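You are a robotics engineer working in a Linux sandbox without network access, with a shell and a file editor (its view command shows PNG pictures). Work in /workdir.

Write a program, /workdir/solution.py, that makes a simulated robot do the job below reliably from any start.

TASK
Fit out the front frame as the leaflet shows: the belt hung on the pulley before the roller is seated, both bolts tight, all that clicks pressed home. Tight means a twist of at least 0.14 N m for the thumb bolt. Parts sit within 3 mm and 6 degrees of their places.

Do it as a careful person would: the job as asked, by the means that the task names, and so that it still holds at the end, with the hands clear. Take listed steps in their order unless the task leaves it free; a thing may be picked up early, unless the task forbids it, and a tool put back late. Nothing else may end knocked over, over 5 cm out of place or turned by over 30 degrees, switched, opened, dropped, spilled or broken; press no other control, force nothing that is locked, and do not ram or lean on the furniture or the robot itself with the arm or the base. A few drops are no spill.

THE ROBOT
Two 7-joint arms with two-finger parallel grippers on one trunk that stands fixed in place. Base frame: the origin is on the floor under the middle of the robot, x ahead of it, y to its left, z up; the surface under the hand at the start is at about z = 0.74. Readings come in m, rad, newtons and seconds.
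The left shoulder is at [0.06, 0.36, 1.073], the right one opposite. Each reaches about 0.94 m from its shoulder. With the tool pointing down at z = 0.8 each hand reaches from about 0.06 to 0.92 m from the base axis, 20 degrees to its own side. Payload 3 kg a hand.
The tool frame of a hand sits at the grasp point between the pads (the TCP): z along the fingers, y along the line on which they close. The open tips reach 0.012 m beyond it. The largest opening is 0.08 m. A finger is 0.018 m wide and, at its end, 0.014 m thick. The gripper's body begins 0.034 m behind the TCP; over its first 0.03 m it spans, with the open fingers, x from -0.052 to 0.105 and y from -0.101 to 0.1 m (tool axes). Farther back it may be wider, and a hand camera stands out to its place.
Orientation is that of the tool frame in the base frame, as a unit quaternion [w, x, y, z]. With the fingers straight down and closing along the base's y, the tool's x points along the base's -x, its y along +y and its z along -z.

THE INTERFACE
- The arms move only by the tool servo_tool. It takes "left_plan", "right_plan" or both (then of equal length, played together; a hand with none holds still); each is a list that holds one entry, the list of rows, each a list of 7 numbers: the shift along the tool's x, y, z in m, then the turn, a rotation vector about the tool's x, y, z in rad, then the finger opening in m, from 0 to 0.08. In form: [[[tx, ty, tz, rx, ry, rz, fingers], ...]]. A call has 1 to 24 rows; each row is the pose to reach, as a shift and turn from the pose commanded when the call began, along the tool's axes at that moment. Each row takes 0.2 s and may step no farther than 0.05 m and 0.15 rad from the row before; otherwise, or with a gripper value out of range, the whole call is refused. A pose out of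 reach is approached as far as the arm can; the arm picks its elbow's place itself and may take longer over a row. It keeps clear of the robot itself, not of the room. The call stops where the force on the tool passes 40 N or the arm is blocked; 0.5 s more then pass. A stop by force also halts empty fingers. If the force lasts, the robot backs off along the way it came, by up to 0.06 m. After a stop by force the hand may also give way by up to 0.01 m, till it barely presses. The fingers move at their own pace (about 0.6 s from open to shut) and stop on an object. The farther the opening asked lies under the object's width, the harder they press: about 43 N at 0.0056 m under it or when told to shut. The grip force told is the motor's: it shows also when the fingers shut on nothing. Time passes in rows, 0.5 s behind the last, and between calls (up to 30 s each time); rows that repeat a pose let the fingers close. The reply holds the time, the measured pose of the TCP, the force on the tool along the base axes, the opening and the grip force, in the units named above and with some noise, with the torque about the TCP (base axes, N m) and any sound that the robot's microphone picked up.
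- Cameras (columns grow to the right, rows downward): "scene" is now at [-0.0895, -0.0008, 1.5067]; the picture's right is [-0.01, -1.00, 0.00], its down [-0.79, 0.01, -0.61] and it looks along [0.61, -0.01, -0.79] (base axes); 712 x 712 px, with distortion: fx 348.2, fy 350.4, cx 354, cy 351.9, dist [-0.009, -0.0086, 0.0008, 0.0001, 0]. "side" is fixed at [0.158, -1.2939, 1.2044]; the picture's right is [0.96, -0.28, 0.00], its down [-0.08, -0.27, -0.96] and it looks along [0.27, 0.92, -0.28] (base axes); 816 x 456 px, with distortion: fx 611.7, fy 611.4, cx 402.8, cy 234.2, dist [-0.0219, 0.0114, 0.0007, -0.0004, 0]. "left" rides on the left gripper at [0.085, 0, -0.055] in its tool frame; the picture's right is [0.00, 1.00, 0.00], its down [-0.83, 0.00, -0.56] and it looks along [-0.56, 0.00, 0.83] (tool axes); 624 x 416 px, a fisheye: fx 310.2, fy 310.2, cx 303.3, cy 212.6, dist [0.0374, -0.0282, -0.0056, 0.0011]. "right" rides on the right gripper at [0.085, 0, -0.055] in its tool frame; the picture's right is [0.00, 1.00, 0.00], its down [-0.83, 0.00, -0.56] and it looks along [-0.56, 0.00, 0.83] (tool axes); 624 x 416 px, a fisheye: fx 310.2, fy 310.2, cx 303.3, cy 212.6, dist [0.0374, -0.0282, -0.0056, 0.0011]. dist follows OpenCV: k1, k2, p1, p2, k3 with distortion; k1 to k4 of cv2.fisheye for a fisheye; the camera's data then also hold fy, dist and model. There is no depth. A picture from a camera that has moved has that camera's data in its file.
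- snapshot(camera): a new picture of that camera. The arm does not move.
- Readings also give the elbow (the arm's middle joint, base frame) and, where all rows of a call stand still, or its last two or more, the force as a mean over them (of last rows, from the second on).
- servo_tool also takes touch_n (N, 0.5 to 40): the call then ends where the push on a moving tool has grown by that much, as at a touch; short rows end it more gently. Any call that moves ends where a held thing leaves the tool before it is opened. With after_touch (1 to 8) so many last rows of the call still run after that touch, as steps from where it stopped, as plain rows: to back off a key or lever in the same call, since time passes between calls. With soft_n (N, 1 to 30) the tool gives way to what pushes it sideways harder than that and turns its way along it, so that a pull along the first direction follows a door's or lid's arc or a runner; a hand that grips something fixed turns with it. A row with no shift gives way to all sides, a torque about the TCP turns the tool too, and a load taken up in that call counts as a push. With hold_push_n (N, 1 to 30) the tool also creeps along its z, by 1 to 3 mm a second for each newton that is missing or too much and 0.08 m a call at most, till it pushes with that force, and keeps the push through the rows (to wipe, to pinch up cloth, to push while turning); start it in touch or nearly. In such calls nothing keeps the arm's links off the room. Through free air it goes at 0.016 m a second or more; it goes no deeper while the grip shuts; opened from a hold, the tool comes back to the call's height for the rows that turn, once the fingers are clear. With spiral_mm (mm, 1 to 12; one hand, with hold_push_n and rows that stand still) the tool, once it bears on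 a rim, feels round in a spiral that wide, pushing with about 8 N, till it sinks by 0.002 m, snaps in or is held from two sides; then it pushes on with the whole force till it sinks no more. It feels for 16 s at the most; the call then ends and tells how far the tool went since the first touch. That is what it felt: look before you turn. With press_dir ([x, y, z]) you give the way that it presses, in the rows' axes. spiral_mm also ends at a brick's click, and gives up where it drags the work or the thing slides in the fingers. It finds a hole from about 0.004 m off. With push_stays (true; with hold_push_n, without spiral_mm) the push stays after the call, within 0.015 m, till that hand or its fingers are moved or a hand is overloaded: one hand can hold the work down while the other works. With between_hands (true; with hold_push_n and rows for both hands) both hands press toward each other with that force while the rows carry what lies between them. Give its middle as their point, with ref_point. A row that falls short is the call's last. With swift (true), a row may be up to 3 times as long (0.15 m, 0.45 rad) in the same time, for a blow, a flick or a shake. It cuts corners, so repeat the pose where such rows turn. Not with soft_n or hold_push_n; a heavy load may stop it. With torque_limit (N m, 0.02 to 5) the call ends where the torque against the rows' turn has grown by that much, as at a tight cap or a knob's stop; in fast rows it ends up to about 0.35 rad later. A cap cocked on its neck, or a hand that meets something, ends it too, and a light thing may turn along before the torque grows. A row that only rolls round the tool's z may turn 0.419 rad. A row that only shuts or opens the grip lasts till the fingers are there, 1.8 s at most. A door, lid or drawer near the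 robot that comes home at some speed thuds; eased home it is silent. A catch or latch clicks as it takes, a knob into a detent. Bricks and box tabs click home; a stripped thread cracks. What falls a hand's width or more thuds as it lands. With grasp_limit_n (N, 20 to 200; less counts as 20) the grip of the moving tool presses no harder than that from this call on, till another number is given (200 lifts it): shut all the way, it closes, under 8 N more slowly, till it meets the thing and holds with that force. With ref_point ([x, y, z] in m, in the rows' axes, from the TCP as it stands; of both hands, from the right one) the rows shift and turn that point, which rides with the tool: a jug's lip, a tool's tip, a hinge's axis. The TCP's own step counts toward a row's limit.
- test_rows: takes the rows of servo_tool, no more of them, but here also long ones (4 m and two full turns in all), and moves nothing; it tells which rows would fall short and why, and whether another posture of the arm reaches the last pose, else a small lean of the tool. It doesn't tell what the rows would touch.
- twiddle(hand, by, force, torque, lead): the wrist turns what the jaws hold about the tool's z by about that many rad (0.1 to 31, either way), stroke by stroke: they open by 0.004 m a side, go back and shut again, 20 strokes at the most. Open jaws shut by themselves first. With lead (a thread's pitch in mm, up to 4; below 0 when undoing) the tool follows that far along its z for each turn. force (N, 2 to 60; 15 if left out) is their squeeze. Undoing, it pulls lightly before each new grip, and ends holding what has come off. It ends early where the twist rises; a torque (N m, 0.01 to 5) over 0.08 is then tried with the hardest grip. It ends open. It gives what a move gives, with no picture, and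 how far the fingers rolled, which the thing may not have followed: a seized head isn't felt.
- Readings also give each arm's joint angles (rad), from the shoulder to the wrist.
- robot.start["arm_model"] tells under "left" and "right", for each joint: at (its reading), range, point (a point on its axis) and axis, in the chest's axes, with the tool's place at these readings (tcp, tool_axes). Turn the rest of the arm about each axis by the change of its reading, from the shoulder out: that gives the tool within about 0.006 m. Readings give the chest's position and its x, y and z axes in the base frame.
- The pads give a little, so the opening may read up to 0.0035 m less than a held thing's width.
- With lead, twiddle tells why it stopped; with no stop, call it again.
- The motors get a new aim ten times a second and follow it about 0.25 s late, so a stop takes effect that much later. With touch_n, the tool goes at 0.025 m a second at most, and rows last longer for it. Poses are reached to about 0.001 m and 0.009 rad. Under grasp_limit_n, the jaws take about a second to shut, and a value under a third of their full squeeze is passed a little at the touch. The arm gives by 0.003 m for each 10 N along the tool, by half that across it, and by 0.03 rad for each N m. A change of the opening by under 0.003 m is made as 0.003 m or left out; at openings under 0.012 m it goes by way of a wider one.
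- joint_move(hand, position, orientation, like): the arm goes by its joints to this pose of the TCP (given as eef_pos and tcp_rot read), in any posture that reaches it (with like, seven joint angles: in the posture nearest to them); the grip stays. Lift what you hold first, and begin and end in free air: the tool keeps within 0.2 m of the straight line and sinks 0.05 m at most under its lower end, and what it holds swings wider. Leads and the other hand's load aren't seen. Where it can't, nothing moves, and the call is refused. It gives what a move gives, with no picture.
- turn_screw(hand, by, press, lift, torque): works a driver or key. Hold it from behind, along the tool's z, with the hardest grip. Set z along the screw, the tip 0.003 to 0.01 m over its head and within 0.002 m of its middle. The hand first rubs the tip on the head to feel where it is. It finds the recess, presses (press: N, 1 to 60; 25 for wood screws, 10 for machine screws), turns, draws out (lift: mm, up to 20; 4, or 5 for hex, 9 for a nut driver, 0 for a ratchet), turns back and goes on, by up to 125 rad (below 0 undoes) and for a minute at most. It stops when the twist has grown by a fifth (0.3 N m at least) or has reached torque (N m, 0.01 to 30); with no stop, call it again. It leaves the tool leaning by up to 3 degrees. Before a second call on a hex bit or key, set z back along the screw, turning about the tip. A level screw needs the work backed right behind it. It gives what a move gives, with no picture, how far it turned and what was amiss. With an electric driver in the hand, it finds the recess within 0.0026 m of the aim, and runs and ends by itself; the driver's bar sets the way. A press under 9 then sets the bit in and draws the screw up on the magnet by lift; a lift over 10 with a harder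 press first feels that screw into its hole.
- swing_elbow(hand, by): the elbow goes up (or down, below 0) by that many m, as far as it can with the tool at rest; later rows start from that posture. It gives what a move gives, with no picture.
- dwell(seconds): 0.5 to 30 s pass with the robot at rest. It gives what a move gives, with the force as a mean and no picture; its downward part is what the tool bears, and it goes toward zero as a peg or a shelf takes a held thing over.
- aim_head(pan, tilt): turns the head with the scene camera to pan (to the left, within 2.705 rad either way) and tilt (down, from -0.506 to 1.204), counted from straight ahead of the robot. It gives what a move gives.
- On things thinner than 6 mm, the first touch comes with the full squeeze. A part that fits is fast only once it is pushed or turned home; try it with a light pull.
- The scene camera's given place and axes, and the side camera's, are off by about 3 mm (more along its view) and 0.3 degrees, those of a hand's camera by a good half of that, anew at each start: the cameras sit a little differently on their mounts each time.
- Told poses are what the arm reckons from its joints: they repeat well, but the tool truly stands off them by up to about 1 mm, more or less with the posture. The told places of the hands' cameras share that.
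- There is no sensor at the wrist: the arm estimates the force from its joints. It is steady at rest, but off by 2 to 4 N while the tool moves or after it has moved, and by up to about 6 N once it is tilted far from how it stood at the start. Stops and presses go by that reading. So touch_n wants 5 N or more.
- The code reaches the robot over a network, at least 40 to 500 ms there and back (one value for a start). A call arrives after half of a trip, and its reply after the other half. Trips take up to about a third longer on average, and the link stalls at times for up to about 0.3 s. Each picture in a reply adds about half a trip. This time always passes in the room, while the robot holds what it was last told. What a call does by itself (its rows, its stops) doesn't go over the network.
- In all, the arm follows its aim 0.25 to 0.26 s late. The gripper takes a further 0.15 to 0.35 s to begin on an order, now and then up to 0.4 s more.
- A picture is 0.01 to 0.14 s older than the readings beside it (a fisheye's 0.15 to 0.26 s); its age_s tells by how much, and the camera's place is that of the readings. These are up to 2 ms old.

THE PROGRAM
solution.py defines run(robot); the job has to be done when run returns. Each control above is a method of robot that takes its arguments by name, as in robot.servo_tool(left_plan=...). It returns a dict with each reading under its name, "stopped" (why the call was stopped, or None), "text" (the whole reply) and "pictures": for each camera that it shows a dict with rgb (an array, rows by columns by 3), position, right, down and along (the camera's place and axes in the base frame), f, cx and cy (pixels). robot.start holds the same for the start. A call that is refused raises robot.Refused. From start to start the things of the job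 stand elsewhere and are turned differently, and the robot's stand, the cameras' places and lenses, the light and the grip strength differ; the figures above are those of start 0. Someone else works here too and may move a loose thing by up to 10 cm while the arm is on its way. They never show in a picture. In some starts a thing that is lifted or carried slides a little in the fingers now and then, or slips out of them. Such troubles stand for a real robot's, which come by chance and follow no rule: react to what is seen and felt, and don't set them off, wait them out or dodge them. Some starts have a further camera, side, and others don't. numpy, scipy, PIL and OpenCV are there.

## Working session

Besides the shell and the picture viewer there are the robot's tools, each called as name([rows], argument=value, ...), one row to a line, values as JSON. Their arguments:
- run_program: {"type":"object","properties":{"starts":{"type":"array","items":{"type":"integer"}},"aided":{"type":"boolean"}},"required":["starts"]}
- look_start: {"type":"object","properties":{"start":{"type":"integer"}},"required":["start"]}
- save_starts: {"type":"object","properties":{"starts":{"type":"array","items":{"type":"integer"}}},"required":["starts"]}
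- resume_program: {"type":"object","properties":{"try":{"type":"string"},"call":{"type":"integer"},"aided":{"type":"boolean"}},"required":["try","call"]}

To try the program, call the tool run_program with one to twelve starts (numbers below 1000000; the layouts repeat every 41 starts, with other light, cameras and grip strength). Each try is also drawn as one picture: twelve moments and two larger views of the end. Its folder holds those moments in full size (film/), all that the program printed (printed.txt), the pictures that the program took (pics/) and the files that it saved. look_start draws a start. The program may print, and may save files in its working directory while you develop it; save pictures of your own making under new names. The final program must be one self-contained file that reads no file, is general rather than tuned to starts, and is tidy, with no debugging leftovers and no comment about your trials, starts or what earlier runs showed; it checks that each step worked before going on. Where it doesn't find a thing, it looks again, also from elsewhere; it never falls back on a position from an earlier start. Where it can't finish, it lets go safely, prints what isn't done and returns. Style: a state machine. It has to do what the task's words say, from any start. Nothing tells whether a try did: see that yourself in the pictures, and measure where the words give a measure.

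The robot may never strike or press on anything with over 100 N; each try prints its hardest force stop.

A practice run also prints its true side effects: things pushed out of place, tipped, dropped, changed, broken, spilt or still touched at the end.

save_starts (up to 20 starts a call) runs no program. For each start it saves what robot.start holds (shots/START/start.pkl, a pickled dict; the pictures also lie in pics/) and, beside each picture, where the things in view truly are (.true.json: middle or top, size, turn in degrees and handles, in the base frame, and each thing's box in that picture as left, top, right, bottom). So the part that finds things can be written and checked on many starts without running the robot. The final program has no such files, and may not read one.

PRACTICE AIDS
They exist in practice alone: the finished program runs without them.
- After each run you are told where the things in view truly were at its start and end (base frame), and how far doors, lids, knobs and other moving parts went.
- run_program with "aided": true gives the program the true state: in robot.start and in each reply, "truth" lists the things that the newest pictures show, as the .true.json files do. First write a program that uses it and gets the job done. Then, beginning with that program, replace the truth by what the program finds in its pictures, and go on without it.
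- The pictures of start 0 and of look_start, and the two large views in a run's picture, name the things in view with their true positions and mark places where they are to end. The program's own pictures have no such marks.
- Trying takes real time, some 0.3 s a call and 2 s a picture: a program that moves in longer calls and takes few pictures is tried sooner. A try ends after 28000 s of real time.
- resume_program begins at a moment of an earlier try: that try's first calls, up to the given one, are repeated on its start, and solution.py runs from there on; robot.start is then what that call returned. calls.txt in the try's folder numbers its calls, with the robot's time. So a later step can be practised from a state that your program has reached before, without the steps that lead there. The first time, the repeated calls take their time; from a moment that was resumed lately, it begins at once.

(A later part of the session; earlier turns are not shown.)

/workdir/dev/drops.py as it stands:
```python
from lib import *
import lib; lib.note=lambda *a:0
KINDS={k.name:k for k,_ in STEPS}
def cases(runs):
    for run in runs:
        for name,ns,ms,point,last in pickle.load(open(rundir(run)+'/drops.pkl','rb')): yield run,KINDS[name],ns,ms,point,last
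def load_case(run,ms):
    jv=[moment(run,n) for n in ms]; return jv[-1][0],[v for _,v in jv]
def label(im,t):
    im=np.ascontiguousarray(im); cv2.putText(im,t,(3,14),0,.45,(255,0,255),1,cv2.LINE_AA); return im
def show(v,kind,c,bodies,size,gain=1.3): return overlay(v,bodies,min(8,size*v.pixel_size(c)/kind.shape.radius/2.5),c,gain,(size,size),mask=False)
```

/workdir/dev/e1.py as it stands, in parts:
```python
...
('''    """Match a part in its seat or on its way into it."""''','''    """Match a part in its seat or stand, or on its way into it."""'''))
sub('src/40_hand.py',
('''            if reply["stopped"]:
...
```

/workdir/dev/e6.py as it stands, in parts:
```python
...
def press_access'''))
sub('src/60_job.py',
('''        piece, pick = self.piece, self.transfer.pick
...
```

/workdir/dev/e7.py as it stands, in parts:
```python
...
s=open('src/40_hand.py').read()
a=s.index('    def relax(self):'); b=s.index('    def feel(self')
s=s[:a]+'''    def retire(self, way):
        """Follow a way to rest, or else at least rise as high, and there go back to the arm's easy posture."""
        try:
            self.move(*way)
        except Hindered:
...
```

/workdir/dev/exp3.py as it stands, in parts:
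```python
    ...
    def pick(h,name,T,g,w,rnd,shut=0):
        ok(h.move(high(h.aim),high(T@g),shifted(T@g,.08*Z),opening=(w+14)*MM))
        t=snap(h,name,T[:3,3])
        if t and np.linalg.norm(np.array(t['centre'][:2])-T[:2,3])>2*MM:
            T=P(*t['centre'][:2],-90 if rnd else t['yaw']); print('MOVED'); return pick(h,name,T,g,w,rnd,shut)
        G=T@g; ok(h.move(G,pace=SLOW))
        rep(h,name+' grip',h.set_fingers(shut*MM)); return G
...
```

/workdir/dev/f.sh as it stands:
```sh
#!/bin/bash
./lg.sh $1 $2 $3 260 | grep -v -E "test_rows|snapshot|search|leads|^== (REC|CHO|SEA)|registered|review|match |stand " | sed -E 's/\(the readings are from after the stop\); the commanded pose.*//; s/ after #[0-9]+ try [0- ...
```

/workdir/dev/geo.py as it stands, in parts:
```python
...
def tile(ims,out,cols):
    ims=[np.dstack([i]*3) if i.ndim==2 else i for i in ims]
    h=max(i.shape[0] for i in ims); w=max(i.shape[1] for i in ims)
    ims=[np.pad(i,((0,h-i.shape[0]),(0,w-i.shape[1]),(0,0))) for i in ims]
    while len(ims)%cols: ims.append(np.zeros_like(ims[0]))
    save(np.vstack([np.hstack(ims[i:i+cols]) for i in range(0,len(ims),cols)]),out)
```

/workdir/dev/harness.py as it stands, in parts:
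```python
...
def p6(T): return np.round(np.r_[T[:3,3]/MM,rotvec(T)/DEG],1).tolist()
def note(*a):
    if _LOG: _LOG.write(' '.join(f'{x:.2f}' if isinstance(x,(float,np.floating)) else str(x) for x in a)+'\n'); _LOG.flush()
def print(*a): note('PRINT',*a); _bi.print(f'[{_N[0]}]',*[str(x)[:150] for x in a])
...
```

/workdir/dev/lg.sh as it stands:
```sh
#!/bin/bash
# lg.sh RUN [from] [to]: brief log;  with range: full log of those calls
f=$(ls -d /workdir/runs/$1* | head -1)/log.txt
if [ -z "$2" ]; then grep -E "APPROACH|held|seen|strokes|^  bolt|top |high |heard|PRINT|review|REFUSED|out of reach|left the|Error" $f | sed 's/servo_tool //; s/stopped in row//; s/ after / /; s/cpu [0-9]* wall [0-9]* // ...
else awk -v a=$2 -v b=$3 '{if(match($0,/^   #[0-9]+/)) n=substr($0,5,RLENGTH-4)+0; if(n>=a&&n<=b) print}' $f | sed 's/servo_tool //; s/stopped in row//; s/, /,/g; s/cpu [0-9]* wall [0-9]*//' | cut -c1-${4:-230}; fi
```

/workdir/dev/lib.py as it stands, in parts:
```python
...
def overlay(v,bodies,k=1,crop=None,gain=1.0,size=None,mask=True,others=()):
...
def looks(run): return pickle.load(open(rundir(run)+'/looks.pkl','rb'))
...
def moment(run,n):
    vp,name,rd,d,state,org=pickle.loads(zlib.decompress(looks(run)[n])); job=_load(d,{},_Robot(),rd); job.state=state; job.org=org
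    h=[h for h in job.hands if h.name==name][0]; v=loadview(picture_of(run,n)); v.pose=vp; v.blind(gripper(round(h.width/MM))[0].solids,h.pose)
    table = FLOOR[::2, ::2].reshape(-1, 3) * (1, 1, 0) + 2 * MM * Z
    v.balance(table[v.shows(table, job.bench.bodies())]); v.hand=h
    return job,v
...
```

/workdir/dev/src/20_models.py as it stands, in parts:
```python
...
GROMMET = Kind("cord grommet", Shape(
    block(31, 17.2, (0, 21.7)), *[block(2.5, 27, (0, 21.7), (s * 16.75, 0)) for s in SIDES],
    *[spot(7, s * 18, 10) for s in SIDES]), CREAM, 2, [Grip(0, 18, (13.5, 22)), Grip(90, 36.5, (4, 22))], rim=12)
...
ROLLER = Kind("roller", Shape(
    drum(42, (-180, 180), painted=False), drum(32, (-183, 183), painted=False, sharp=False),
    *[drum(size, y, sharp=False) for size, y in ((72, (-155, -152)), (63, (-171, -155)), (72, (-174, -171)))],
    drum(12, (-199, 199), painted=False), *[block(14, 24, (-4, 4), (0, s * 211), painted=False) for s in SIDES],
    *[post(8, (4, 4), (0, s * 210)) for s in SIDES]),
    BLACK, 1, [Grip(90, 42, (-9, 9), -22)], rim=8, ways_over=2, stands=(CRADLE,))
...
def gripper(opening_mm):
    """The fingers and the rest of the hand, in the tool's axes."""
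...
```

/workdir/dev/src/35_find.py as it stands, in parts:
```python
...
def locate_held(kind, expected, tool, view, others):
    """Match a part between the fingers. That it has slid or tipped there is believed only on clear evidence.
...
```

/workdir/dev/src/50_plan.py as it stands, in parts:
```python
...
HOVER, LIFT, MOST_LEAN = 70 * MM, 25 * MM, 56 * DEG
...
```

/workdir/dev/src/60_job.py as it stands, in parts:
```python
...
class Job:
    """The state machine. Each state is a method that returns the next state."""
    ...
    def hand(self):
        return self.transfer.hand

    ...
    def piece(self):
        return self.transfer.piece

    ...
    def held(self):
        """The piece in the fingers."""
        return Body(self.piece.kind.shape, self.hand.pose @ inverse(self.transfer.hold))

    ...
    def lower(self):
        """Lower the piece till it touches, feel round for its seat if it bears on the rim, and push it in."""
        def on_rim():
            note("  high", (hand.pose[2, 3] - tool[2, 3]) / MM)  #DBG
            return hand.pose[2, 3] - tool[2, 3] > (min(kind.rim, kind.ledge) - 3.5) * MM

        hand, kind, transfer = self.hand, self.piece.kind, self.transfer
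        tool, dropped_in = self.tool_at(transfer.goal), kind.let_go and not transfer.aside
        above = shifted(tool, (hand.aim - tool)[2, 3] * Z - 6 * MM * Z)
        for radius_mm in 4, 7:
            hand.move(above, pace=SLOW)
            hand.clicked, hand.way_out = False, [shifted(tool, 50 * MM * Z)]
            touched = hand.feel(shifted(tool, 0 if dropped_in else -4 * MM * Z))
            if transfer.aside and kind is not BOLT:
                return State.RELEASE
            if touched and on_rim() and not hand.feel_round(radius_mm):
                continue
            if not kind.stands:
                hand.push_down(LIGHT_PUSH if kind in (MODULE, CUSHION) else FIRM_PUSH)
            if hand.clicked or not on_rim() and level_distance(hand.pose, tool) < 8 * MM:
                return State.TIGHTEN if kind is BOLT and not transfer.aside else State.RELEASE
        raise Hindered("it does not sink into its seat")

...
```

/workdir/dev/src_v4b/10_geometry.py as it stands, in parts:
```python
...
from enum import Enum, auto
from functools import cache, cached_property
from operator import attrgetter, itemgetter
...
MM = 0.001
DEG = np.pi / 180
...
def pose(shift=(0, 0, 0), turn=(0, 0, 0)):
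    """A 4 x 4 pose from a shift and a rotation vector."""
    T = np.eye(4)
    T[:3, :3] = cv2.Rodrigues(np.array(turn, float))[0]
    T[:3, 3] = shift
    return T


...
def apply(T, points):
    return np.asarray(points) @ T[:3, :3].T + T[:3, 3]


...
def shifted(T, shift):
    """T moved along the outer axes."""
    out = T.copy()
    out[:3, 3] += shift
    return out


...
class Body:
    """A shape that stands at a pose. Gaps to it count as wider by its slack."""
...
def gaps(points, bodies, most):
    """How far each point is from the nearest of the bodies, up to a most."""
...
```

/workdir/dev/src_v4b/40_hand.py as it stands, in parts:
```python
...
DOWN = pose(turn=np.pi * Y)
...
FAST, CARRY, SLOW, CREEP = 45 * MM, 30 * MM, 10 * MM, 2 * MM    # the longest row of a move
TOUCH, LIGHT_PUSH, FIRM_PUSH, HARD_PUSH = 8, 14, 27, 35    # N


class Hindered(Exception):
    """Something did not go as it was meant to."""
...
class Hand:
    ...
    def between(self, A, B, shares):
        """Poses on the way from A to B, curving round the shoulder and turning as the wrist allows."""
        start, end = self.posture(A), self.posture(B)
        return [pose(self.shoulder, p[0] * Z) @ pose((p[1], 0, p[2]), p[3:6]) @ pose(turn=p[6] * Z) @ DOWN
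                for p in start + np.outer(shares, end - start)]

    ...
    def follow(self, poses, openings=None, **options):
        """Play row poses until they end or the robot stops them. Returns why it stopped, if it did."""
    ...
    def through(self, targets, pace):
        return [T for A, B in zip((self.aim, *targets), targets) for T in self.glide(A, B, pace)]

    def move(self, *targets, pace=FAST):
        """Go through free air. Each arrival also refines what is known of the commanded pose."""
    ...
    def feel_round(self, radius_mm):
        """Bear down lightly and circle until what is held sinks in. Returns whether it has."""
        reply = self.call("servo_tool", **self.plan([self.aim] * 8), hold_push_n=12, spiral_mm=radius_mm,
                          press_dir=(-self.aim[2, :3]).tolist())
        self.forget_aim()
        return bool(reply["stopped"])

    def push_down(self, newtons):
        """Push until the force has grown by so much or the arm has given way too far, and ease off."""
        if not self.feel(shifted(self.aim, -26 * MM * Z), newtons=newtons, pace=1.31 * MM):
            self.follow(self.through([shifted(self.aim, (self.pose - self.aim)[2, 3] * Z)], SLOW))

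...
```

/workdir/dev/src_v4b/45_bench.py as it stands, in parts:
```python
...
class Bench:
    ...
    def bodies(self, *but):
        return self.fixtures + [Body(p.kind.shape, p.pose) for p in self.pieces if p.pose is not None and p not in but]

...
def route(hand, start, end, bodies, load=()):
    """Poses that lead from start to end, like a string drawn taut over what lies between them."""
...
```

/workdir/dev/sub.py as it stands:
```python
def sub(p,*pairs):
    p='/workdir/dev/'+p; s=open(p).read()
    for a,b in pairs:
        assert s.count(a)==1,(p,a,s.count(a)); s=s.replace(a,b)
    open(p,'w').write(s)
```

```bash
cd /workdir/dev && ./f.sh 043_start48 56 68 240; ./f.sh 043_start48 125 134 240;  ./f.sh 043_start54 31 39 240
```

```text
#56 right r6 p=[292,-367.4,19] F=[0,0,0] w=35 g=42 
== CARRY cord grommet 
#57 right r6 p=[291.9,-367.4,43.5] F=[0,0,-2] w=35 g=42 
#58 right r24 p=[207.4,-137.7,296] F=[0,0,-1] w=35 g=42 
#59 right r22 p=[100.1,-1.1,99.6] F=[0,0,0] w=35 g=42 
TRUE cord grommet [101,0,92] yaw 90 tilt 0
held 2.03 [-1.4,0,0.3] 2.03 [-2.6,0.8,0.1] 2.04 [-4.5,4.2,11.8]
== LOWER cord grommet 
#61 right r4 p=[100.2,-2.1,93.6] F=[-1,0,0] w=35 g=42 
#62 right r14 tn8 p=[99.5,-2.2,89] F=[-1,1,0] w=35 g=42  6: TOUCH
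high 12.58
#63 right r8 hold_push_n=12 spiral_mm=4 p=[90.8,-2.6,88.6] F=[3,-5,8] w=35 g=42 the right tool went since the first touch: [-0.0089,-0.0004,-0.0002]
#64 right r5 p=[97.7,0.8,90.6] F=[0,1,-1] w=35 g=42 
#65 right r13 tn8 p=[98.1,0.4,88.7] F=[1,0,1] w=35 g=42  4: TOUCH
high 12.28
#66 right r8 hold_push_n=12 spiral_mm=7 p=[95.8,3.3,88.7] F=[-1,-1,1] w=35 g=42 the right tool went since the first touch: [-0.0023,0.0027,-0.0001] |  8: LIMIT at 40 N (the readings are from after th
#67 right r23 tn27 p=[96,3.3,88.7] F=[-1,0,2] w=35 g=42  11: TOUCH
high 12.28
PRINT cord grommet,lower: it does not sink into its seat
== CARRY cord grommet 
#68 right r7 p=[99,-2.3,126.3] F=[0,0,-1] w=35 g=42 

#125 right r24 p=[194.2,-117.5,292.3] F=[1,-1,0] w=35 g=41 
#126 right r16 p=[100,-1.5,100.9] F=[1,0,1] w=35 g=42 
TRUE cord grommet [101,0,93] yaw 90 tilt 0
held 1.98 [-1.3,0.1,0.1] 2 [-2.4,0.9,0] 2.10 [-4.3,4.3,11.8]
== LOWER cord grommet 
#128 right r4 p=[99.6,-2.2,94.7] F=[2,0,0] w=35 g=42 
#129 right r14 tn8 p=[99.6,-2.6,88.5] F=[1,0,2] w=35 g=42  7: TOUCH
high 12.01
#130 right r8 hold_push_n=12 spiral_mm=4 p=[97.2,-2.2,88.4] F=[0,-2,0] w=35 g=42 the right tool went since the first touch: [-0.0023,0.0003,0] |  8: it sank and bears again,or is held from two sides; the commanded pose is now the 
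#131 right r23 tn27 p=[98.8,-2.2,88.7] F=[0,-3,4] w=35 g=42  12: TOUCH
high 12.21
#132 right r4 p=[100.5,-1.8,93] F=[1,0,-1] w=35 g=42 
#133 right r14 tn8 p=[100.5,-2.1,88.9] F=[1,0,-1] w=35 g=42  7: TOUCH
high 12.42
#134 right r8 hold_push_n=12 spiral_mm=7 p=[87.3,-0.4,88.3] F=[3,-6,8] w=35 g=42 the right tool went since the first touch: [-0.0134,0.0015,-0.0002]
PRINT cord grommet,lower: it does not sink into its seat
== CARRY cord grommet 

#31 right r24 p=[89.2,18,120] F=[-2,-2,0] w=35.2 g=42 
#32 right r4 p=[99.7,7,101.7] F=[-2,0,1] w=35.2 g=42 
TRUE cord grommet [99,-1,94] yaw -90 tilt 0
held 1.45 [2,0.3,1.1] 2.10 [2.1,0.9,-0.6] 2.10 [2.1,0.9,-0.6]
== LOWER cord grommet 
#34 right r4 p=[101.1,9.3,95] F=[-2,0,0] w=35.2 g=42 
#35 right r14 tn8 p=[101.5,9.3,88.1] F=[0,-1,0] w=35.2 g=42  8: TOUCH
high 11.10
#36 right r8 hold_push_n=12 spiral_mm=4 p=[99.1,6.2,88.1] F=[-8,-5,10] w=35.2 g=42 the right tool went since the first touch: [-0.0024,-0.0032,-0.0001]
#37 right r4 p=[101.7,10.3,91.8] F=[-1,0,-1] w=35.2 g=42 
#38 right r13 tn8 p=[101.7,9.8,88] F=[-1,0,0] w=35.2 g=42  6: TOUCH
high 11
#39 right r8 hold_push_n=12 spiral_mm=7 p=[95.9,-2.3,88] F=[4,1,8] w=35.2 g=42 the right tool went since the first touch: [-0.0063,-0.0121,0.0001]
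PRINT cord grommet,lower: it does not sink into its seat
== CARRY cord grommet 
```

```bash
cd /workdir/dev && cat > t69.py <<'E'
from drops import *
import zlib
run='043_start48'; last=None
for n in sorted(looks(run)):
    vp,name,rd,d,state,org=pickle.loads(zlib.decompress(looks(run)[n]))
    t=[t for t in rd.get('truth') or () if 'roller' in t['name']]
    if t:
        c=(np.round((np.array(t[0]['centre'])-org)*1000).tolist(),t[0]['yaw'])
        if c!=last: print(n,state,c,'prev seen',globals().get('pn'))
        last=c; pn=n
ims=[]
for run,n in (('043_start48',60),('043_start48',127),('043_start48',161),('043_start54',33)):
    n=min(looks(run),key=lambda m:abs(m-n)); job,v=moment(run,n); m=locate_held(GROMMET,job.held.pose,job.hand.pose,v,job.bench.bodies()); print(n,job.state,p6(m.pose),p6(job.hand.pose@DOWN))
    ims.append(overlay(v,[Body(GROMMET.shape,m.pose),job.bench.bodies()[0]],3,apply(m.pose,-5*MM*Z),1.2,(600,600),mask=False))
tile(ims,'/tmp/a.png',2)
E
OMP_NUM_THREADS=1 python t69.py
```

```text
6 SEARCH ([-187.0, 0.0, 73.0], -90.0) prev seen None
37 CARRY ([-171.0, -18.0, 60.0], -104.0) prev seen 29
60 CARRY [100.35   0.92  81.26  -0.64  -0.13   0.05] [100.11  -1.25  99.19  15.4  -15.5   89.06]
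127 CARRY [100.71   0.76  82.51  -0.06  -0.13  -0.24] [100.34  -1.51 100.52  15.63 -15.75  88.62]
161 CARRY [100.34   1.24  82.27  -0.39   0.04  -0.18] [ 99.96  -1.05 100.15  15.54 -15.51  88.81]
33 CARRY [98.54 -0.75 80.98  0.35 -0.07  0.23] [ 99.37   7.5  101.14 -23.8   23.52  87.99]
```

View /tmp/a.png

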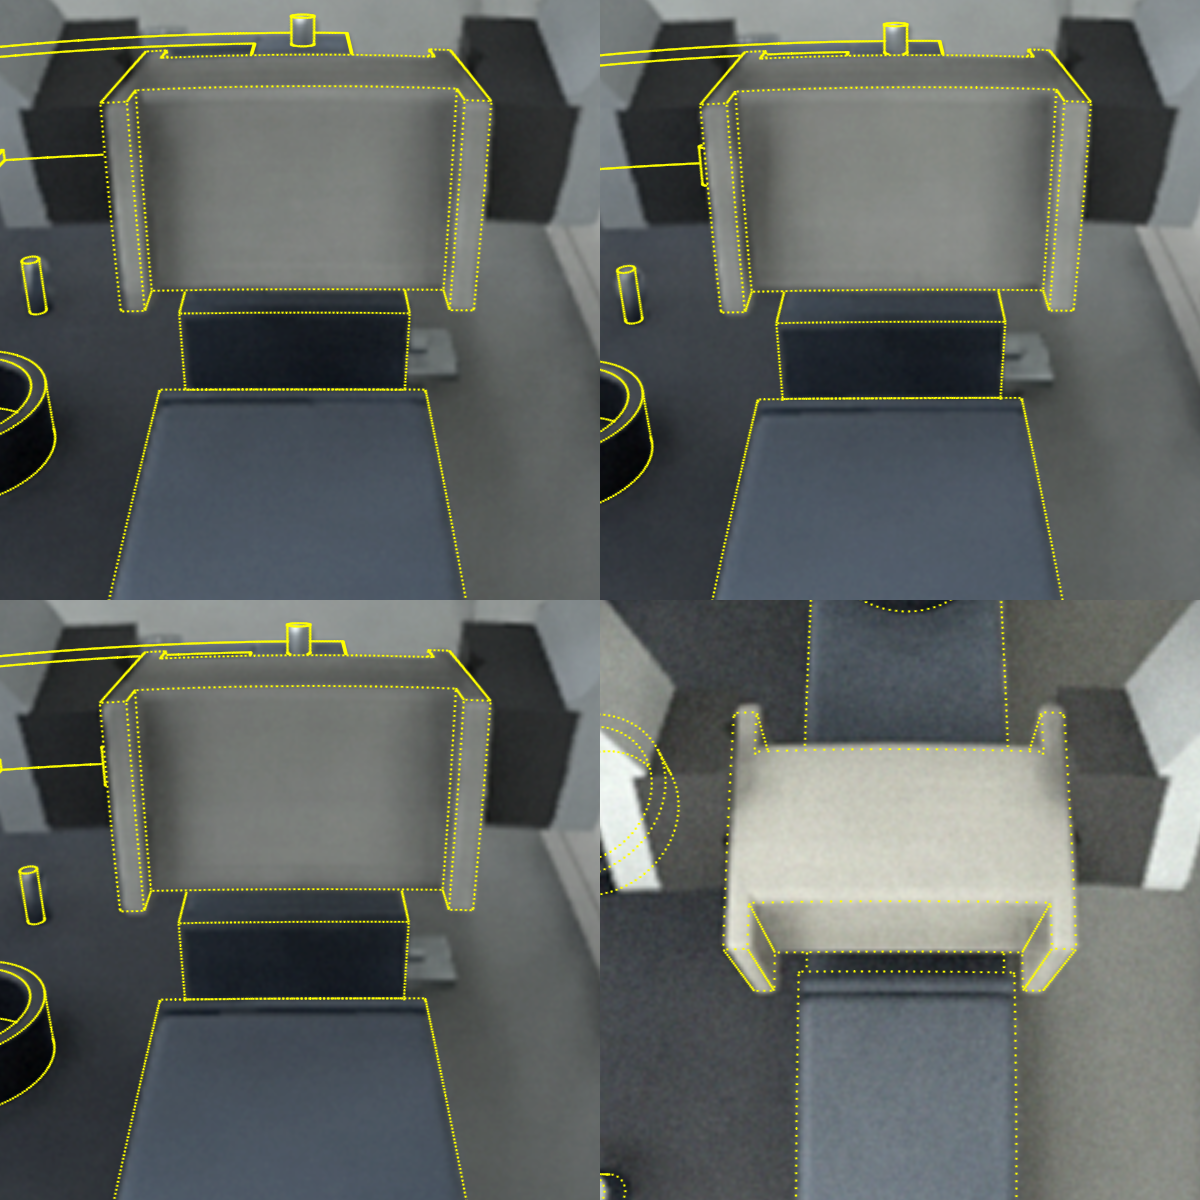

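```bash
cd /workdir/dev && for f in ../runs/043_start48/log.txt ../runs/043_start54/log.txt ../runs/03[78]*/log.txt; do awk '/^== LOWER cord/{on=1} /^== (REL|REC)/{on=0} on&&/servo_tool/{match($0,/ t=[0-9]+/); t=substr($0,RSTART+3,RLENGTH-3); if(/spiral/){match($0,/spiral_mm=[0-9]+/); s=substr($0,RSTART+10,RLENGTH-10); match($0,/touch: \[[^]]*\]/); split(substr($0,RSTART+8,RLENGTH-9),d,","); printf "s%s %ds r%.1f%s; ",s,t-p,1000*sqrt(d[1]^2+d[2]^2),/stopped/?"*":""} p=t}' $f; done; echo; ./f.sh 043_start48 26 38 220; ./f.sh 043_start48 232 275 150 | grep -E "^==|roller" | head -20
```

```text
s4 12s r8.9; s7 8s r3.5*; s4 11s r9.4; s7 17s r7.4; s4 7s r2.3*; s7 14s r13.5; s4 13s r11.1; s7 17s r14.2; s4 17s r2.0; s7 16s r13.2; s4 17s r0.5; s7 5s r3.7*; s4 8s r8.9; s7 3s r0.5*; s4 17s r4.0; s7 11s r13.6; s4 6s r2.2*; s4 18s r0.4; s4 11s r1.4*; s4 9s r2.1*; s4 8s r2.5*; s4 5s r1.5*; s4 7s r2.4*; s4 4s r1.9*; s4 7s r2.3*; s4 15s r9.2; s7 17s r11.4; s4 6s r0.9*; s4 5s r1.1*; s4 11s r0.7*; s4 4s r0.6*; s4 9s r1.8*; s4 4s r1.7*; 
== APPROACH cord grommet  | right cost 10.66 piece [-166.1,213.6,0,0,-0,78.7] hold [16,0,18,0,35,0] open 41.51 way 4 aside
#28 right r19 p=[-162.6,243.2,108] F=[1,-1,0] w=80 g=0 
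TRUE cord grommet [-166,213,11] yaw -11 tilt 0
seen [-0.5,-0.4,0.1,0,-0,0.1] 1.66 1
== GRASP cord grommet 
#30 right r24 tn8 p=[-162.7,232,25.4] F=[1,1,0] w=41.8 g=0 
#31 right r6 tn8 p=[-162.4,228.6,18.5] F=[0,1,1] w=41.8 g=0 
#32 right r6 p=[-162.8,228.9,17.8] F=[0,0,2] w=25.7 g=42 
== CARRY cord grommet 
#33 right r12 p=[-162.1,243.3,63.3] F=[1,0,0] w=25.7 g=42 
#34 right r24 p=[167.9,-26,236.4] F=[0,1,0] w=25.7 g=42 
#35 right r24 p=[275.1,-363.1,196.4] F=[0,-1,-1] w=25.7 g=42 
#36 right r9 p=[275.6,-363.1,42.4] F=[0,0,0] w=25.7 g=42 
TRUE cord grommet [292,-366,35] yaw 81 tilt 0
held 0.64 [-0.1,-0,-0.2] 0.92 [1,-1,-0.3] 0.92 [3.1,-4,-24.9]
== LOWER cord grommet 
#38 right r4 p=[274.9,-363.3,35.9] F=[1,1,0] w=25.7 g=42 

== CARRY cord grommet 
== LOWER cord grommet 
== RELEASE cord grommet 
== EXAMINE cord grommet 
== APPROACH cord grommet  | right cost 3.62 piece [291.2,-363.3,0.2,-0,-0,159.6] hold [-0,-1,18.4,15.7,-15.7,89] open 48.50 way 2 
== GRASP cord grommet 
== CARRY cord grommet 
== LOWER cord grommet 
== RELEASE cord grommet 
== PRESS cord grommet 
== ADVANCE cord grommet 
```

```bash
cd /workdir/dev && ./f.sh 043_start48 259 272 200; cat > t70.py <<'E'
from drops import *
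run='043_start48'
job,v=moment(run,37); tf=job.transfer; h=job.hand; B=job.bench.bodies(); ro=[b for b in B if b.shape is ROLLER.shape]
print(p6(ro[0].pose),[p6(T) for T in tf.pick.way],tf.pick.draw)
start=shifted(tf.pick.way[-1],(LIFT-HOVER)*Z); way=route(h,start,tf.put.way[-1],B,[tf.load]); print([p6(T)[:3] for T in way])
P=[T for A,Bp in zip([start,*way],way) for T in h.between(A,Bp,np.linspace(0,1,15))][:24]
for T in P: print(p6(T)[:3],round(gaps(apply(T,tf.load),ro,0.03).min()/MM,1),[round(gaps(apply(T,s.skin),ro,0.03).min()/MM,1) for s in gripper(26)])
E
OMP_NUM_THREADS=1 python t70.py; grep -n "^def route" -A26 src/45_bench.py; grep -n "def skin" -A14 src/10_geometry.py
```

```text
#259 right r24 p=[194.6,-117.7,292.3] F=[0,0,0] w=35 g=42 
#260 right r16 p=[100.2,-0.8,101] F=[-1,1,0] w=35 g=42 
TRUE cord grommet [101,0,93] yaw 90 tilt 0
held 1.84 [-1.4,-0.1,-0.5] 1.81 [-2.6,0.7,-0.6] 1.81 [-0.9,-1,-4.5]
== LOWER cord grommet 
#262 right r4 p=[100.2,-2.2,94.7] F=[0,0,0] w=35 g=42 
#263 right r15 tn8 p=[100.2,-2.2,88.2] F=[0,0,1] w=35 g=42  8: TOUCH
high 11.91
#264 right r8 hold_push_n=12 spiral_mm=4 p=[91.6,-5.2,87.8] F=[-1,0,8] w=36.6 g=43 the right tool went since the first touch: [-0.0085,-0.0028,-0.0002]
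#265 right r5 p=[99.5,-2.8,89.9] F=[0,0,0] w=36.6 g=42 
#266 right r12 tn8 p=[100.1,-2.1,87.1] F=[1,0,0] w=36.6 g=42  6: TOUCH
high 10.81
#267 right r8 hold_push_n=12 spiral_mm=7 p=[100.3,-1.6,75.9] F=[0,1,3] w=36.6 g=42 the right tool went since the first touch: [0.0001,0.0005,-0.011] |  8: it sank and bears again,or is held from two s
#268 right r23 tn27 p=[100.3,-1.6,75.9] F=[0,0,2] w=36.6 g=42  11: TOUCH
high -0.39
== RELEASE cord grommet 
#269 right r6 p=[100.3,-1.7,75.1] F=[1,1,1] w=43.7 g=0 
#270 right r9 p=[100.1,-1.9,125.5] F=[0,0,-1] w=43.7 g=0 
== PRESS cord grommet 
#271 right r7 p=[100.6,0.4,108.2] F=[0,2,0] w=0 g=29 
#272 right r17 tn8 p=[100.2,0.3,91.8] F=[0,0,2] w=0 g=30  13: TOUCH
top -0.40

[-187.      0.05   73.      0.      0.      0.  ] [array([-162.93,  228.74,   18.06,  104.96, -109.11,   33.08]), array([-162.93,  228.74,   20.06,  104.96, -109.11,   33.08]), array([-162.37,  243.07,   40.54,  104.96, -109.11,   33.08]), array([-162.38,  243.06,  108.54,  104.96, -109.11,   33.08])] (np.float64(0.0), np.float64(0.0), np.float64(0.0))
[array([-162.38,  243.06,  123.54]), array([ 248.35, -204.92,  286.19]), array([ 257.32, -239.21,  285.26]), array([ 273.83, -345.05,  242.44]), array([ 275.02, -363.  ,  221.98]), array([ 275.02, -363.  ,   41.98])]
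[-162.38  243.06   63.54] 3.3 [np.float64(11.1), np.float64(30.0)]
[-162.38  243.06   67.83] 2.8 [np.float64(8.7), np.float64(30.0)]
[-162.38  243.06   72.11] 2.8 [np.float64(6.7), np.float64(30.0)]
[-162.38  243.06   76.4 ] 2.8 [np.float64(6.5), np.float64(30.0)]
[-162.38  243.06   80.69] 2.8 [np.float64(6.5), np.float64(30.0)]
[-162.38  243.06   84.97] 2.8 [np.float64(7.3), np.float64(30.0)]
[-162.38  243.06   89.26] 2.8 [np.float64(10.0), np.float64(30.0)]
[-162.38  243.06   93.54] 2.8 [np.float64(13.5), np.float64(30.0)]
[-162.38  243.06   97.83] 4.0 [np.float64(17.0), np.float64(30.0)]
[-162.38  243.06  102.11] 7.7 [np.float64(20.5), np.float64(30.0)]
[-162.38  243.06  106.4 ] 11.8 [np.float64(24.0), np.float64(30.0)]
[-162.38  243.06  110.69] 16.0 [np.float64(27.5), np.float64(30.0)]
[-162.38  243.06  114.97] 20.2 [np.float64(30.0), np.float64(30.0)]
[-162.38  243.06  119.26] 24.4 [np.float64(30.0), np.float64(30.0)]
[-162.38  243.06  123.54] 28.7 [np.float64(30.0), np.float64(30.0)]
[-162.38  243.06  123.54] 28.7 [np.float64(30.0), np.float64(30.0)]
[-122.2   226.6   135.16] 30.0 [np.float64(30.0), np.float64(30.0)]
[-82.99 207.38 146.78] 30.0 [np.float64(30.0), np.float64(30.0)]
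[-44.93 185.47 158.4 ] 30.0 [np.float64(30.0), np.float64(30.0)]
[ -8.22 160.94 170.01] 30.0 [np.float64(30.0), np.float64(30.0)]
[ 26.97 133.85 181.63] 30.0 [np.float64(30.0), np.float64(30.0)]
[ 60.46 104.32 193.25] 30.0 [np.float64(30.0), np.float64(30.0)]
[ 92.08  72.45 204.87] 30.0 [np.float64(30.0), np.float64(30.0)]
[121.67  38.35 216.49] 30.0 [np.float64(30.0), np.float64(30.0)]
170:def route(hand, start, end, bodies, load=()):
171-    """Poses that lead from start to end, like a string drawn taut over what lies between them."""
172-    def least_lift(T):
173-        for lift in np.arange(0, 0.36, 0.02):
174-            tool = shifted(T, lift * Z)
175-            if room([tool], hand.opening, bodies, load) > 10 * MM and arm_room(hand, tool, bodies) > 0:
176-                return lift
177-        raise Hindered("no free way for the hand")
178-
179-    count = 2 + int(distance_between(start, end) / (20 * MM) + angle_between(start, end) / (12 * DEG))
180-    marks = hand.between(start, end, np.linspace(0, 1, count))
181-    lifts, bends = maximum_filter1d([least_lift(T) for T in marks], 3), [0]
182-    while bends[-1] < count - 1:
183-        k = bends[-1]
184-        bends.append(max(range(k + 1, count), key=lambda j: (lifts[j] - lifts[k] - 2 * MM) / (j - k)))
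185-    return [*[shifted(marks[k], lifts[k] * Z) for k in bends if lifts[k]], end]
186-
187-
188-def lookouts(hands, spots, worth, bodies):
189-    """Hands and tool poses to look from, first those that would show the most worth of the spots."""
190-    options = []
191-    for eye in grid(np.arange(-0.33, 0.3, 0.1), ticks(0.45, 0.1125), 0.25):
192-        open_to = np.linalg.norm(spots - eye, axis=1) < SIGHT_RANGE
193-        open_to[open_to] = ~hidden(eye, spots[open_to], bodies)
194-        for hand, yaw, lean in itertools.product(hands, np.arange(0, 360, 45) * DEG, (0, -25 * DEG)):
195-            tool = tool_pose(eye, yaw, lean) @ pose(-hand.lens[:3, 3])
196-            if open_to.any() and eye[1] * hand.side > -0.15 and hand.strain(tool) < 0.92:
203:    def skin(self, spacing):
204-        """Points spread over the whole surface."""
205-        points = grid(*[np.linspace(-1, 1, max(2, int(np.ceil(2 * h / spacing)) + 1)) for h in self.half])
206-        points = points[np.abs(points).max(1) == 1]
207-        if self.axis is not None:
208-            reach = np.abs(points[:, self.across]).max(1)
209-            points[:, self.across] = unit(points[:, self.across]) * reach[:, None]
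210-            points = points[reach * self.radius >= self.bore]
211-        return self.centre + points * self.half
212-
213-
214-def span(middle, size):
215-    return middle - size / 2, middle + size / 2
216-
217-
--
259:    def skin(self):
260-        return np.concatenate([s.skin(max(3 * MM, self.radius / 22)) for s in self.massive])
261-
262-    @cached_property
263-    def rims(self):
264-        return np.concatenate([s.edges(self.radius / 3)[:, 0] for s in self.massive])
265-
266-    @cache
267-    def creases(self, spacing):
268-        """Solid, points and tangents of the marks, and of the edges that no other solid covers or continues."""
269-        found = []
270-        for solid in (s for s in self.solids if s.sharp):
271-            points, tangents, a, b = solid.edges(spacing).transpose(1, 0, 2)
272-            filled = sum(self.distance(points + 0.2 * MM * (i * a + j * b)) < 0 for i in (-1, 1) for j in (-1, 1))
273-            keep = (filled % 2 == 1) | solid.flat
```

```bash
cd /workdir/dev && cat > ed.py <<'E'
from sub import sub
sub('src/40_hand.py',
('''    def push_down(self, newtons):''','''    def dab_round(self, tool):
        """Dab at places ever farther round a pose until what is held sinks in. Returns whether it has.
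        This finds a close, square-edged fit, which circling tends to skate over."""
        for k in range(DABS):
            level, off = self.pose[2, 3], DAB_REACH * np.sqrt(k / DABS) * np.exp(1j * k * GOLDEN_ANGLE)
            spot = shifted(tool, (off.real, off.imag, level - tool[2, 3]))
            over = shifted(spot, DAB_STROKE * Z)
            way = [shifted(self.aim, (over - self.aim)[2, 3] * Z), over, over, shifted(spot, -DAB_STROKE * Z)]
            if stopped := self.follow(self.through(way, SLOW)):
                raise Hindered(stopped)
            if self.pose[2, 3] < level - DAB_STROKE / 2:
                return True
        return False

    def push_down(self, newtons):'''),
('''HARD_PUSH = 8, 14, 27, 35    # N
''','''HARD_PUSH = 8, 14, 27, 35    # N
DABS, DAB_REACH, DAB_STROKE, GOLDEN_ANGLE = 45, 2.5 * MM, 3 * MM, 137.5 * DEG
'''))
sub('src/60_job.py',
('''        for radius_mm in 4, 7:
''','''        searches = [partial(hand.feel_round, 4), partial(hand.dab_round, tool), partial(hand.feel_round, 7)]
        for search in searches[kind is GROMMET:]:
'''),("not hand.feel_round(radius_mm):","not search():"))
sub('src/10_geometry.py',("import cache, cached_property","import cache, cached_property, partial"))
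E
python ed.py; cat > exp11.py <<'E'
_low0=Job.lower; _seen=set(); _rng=np.random.default_rng()
def _lower(self):
    if self.piece.kind is GROMMET and not self.transfer.aside:
        hand=self.hand; start=hand.aim; g=self.transfer.goal
        for i in range(4):
            a=_rng.uniform(0,6.28); d=np.array([np.cos(a),np.sin(a),0])*_rng.uniform(0.6,1.5)*(i>0)
            note('OFFSET',d.round(1)); self.transfer.goal=shifted(g,d*MM); r=_low0(self)
            if i<3: hand.move(shifted(hand.aim,(start-hand.aim)[2,3]*Z),pace=SLOW)
        return r
    return _low0(self)
Job.lower=_lower
E
grep -n "^== CHOOSE" ../runs/043_start48/log.txt | head -3
```

```text
77:== CHOOSE cord grommet after #26 try 0 cpu 21 wall 80
121:== CHOOSE cord grommet after #51 try 1 cpu 45 wall 154
182:== CHOOSE cord grommet after #85 try 3 cpu 57 wall 255
```

```bash
cd /workdir/dev; ls; cat exp11.py; cat build.py; wc -l src/*
```

```text
a.py
base0.py
belt.sh
br.sh
bs.sh
build.py
drop.py
dropr.py
drops.py
e1.py
e2.py
e3.py
e4.py
e5.py
e6.py
e7.py
e8.py
ed.py
exp1.py
exp10.py
exp11.py
exp2.py
exp3.py
exp4.py
exp5.py
exp6.py
exp7.py
exp8.py
exp9.py
exp_head.py
f.sh
ff.pkl
ff2.pkl
ff2.py
ff3.pkl
ff3.py
final_v1.py
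fitframe.py
fp.py
geo.py
hard.pkl
hard.py
harness.py
layouts.pkl
lg.sh
lib.py
lib0.py
lw.sh
old_geometry.py
old_hand.py
old_plan.py
old_push.py
rl.sh
seats.py
sh.py
src
src_v2
src_v3a
src_v3b
src_v3c
src_v3d
src_v3e
src_v4a
src_v4b
stats.py
sub.py
t1.py
t10.py
t11.py
t12.py
t13.py
t14.py
t15.py
t16.py
t17.py
t18.py
t19.py
t2.py
t20.py
t21.py
t22.py
t23.py
t24.py
t25.py
t26.py
t27.py
t28.py
t29.py
t3.py
t30.py
t31.py
t32.py
t33.py
t34.py
t35.py
t36.py
t37.py
t38.py
t4.py
t40.py
t41.py
t42.py
t43.py
t44.py
t45.py
t46.py
t47.py
t48.py
t49.py
t5.py
t50.py
t51.py
t52.py
t53.py
t54.py
t55.py
t56.py
t57.py
t58.py
t59.py
t6.py
t60.py
t61.py
t62.py
t63.py
t64.py
t65.py
t66.py
t67.py
t68.py
t69.py
t7.py
t70.py
t8.py
t9.py
tw.sh
_low0=Job.lower; _seen=set(); _rng=np.random.default_rng()
def _lower(self):
    if self.piece.kind is GROMMET and not self.transfer.aside:
        hand=self.hand; start=hand.aim; g=self.transfer.goal
        for i in range(4):
            a=_rng.uniform(0,6.28); d=np.array([np.cos(a),np.sin(a),0])*_rng.uniform(0.6,1.5)*(i>0)
            note('OFFSET',d.round(1)); self.transfer.goal=shifted(g,d*MM); r=_low0(self)
            if i<3: hand.move(shifted(hand.aim,(start-hand.aim)[2,3]*Z),pace=SLOW)
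        return r
    return _low0(self)
Job.lower=_lower
"""build.py final | [skip=a,b] [stop=kind] [resume=RUN:CALL,...] [extra.py]: concatenate src/*.py into solution.py"""
import glob,sys,pickle,base64
src=''.join(open(f).read() for f in sorted(glob.glob('/workdir/dev/src/*.py')))
args=sys.argv[1:]
if args==['final']: src=''.join(l for l in src.splitlines(True) if '#DBG' not in l)
else:
    src+='\n\n'; extra=''
    for a in args:
        if a.startswith('skip='): src+=f'SKIP={a[5:].split(",")}\n'
        elif a[0].isupper(): src+=a+'\n'
        elif a.startswith('stop='): src+=f'STOP={a[5:]!r}\n'
        elif a.startswith('resume='):
            out=[]
            for e in a[7:].split(','):
                run,n=e.split(':'); d=glob.glob(f'/workdir/runs/{run}*')[0]; n=int(n)
                clock=[float(l.split()[1]) for l in open(d+'/calls.txt') if l.split()[0]==str(n)][0]
                out.append((clock,n,base64.b64encode(pickle.load(open(d+'/states.pkl','rb'))[n]).decode()))
            src+=f'RESUME={out!r}\n'
        else: extra+='\n\n'+open('/workdir/dev/'+a).read()
    src+=open('/workdir/dev/harness.py').read()+extra
compile(src,'solution.py','exec')
open('/workdir/solution.py','w').write(src); print(len(src.splitlines()),'lines')
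   344 src/10_geometry.py
   227 src/20_models.py
   281 src/30_vision.py
   317 src/35_find.py
   273 src/40_hand.py
   217 src/45_bench.py
   421 src/50_plan.py
   464 src/60_job.py
  2544 total
```

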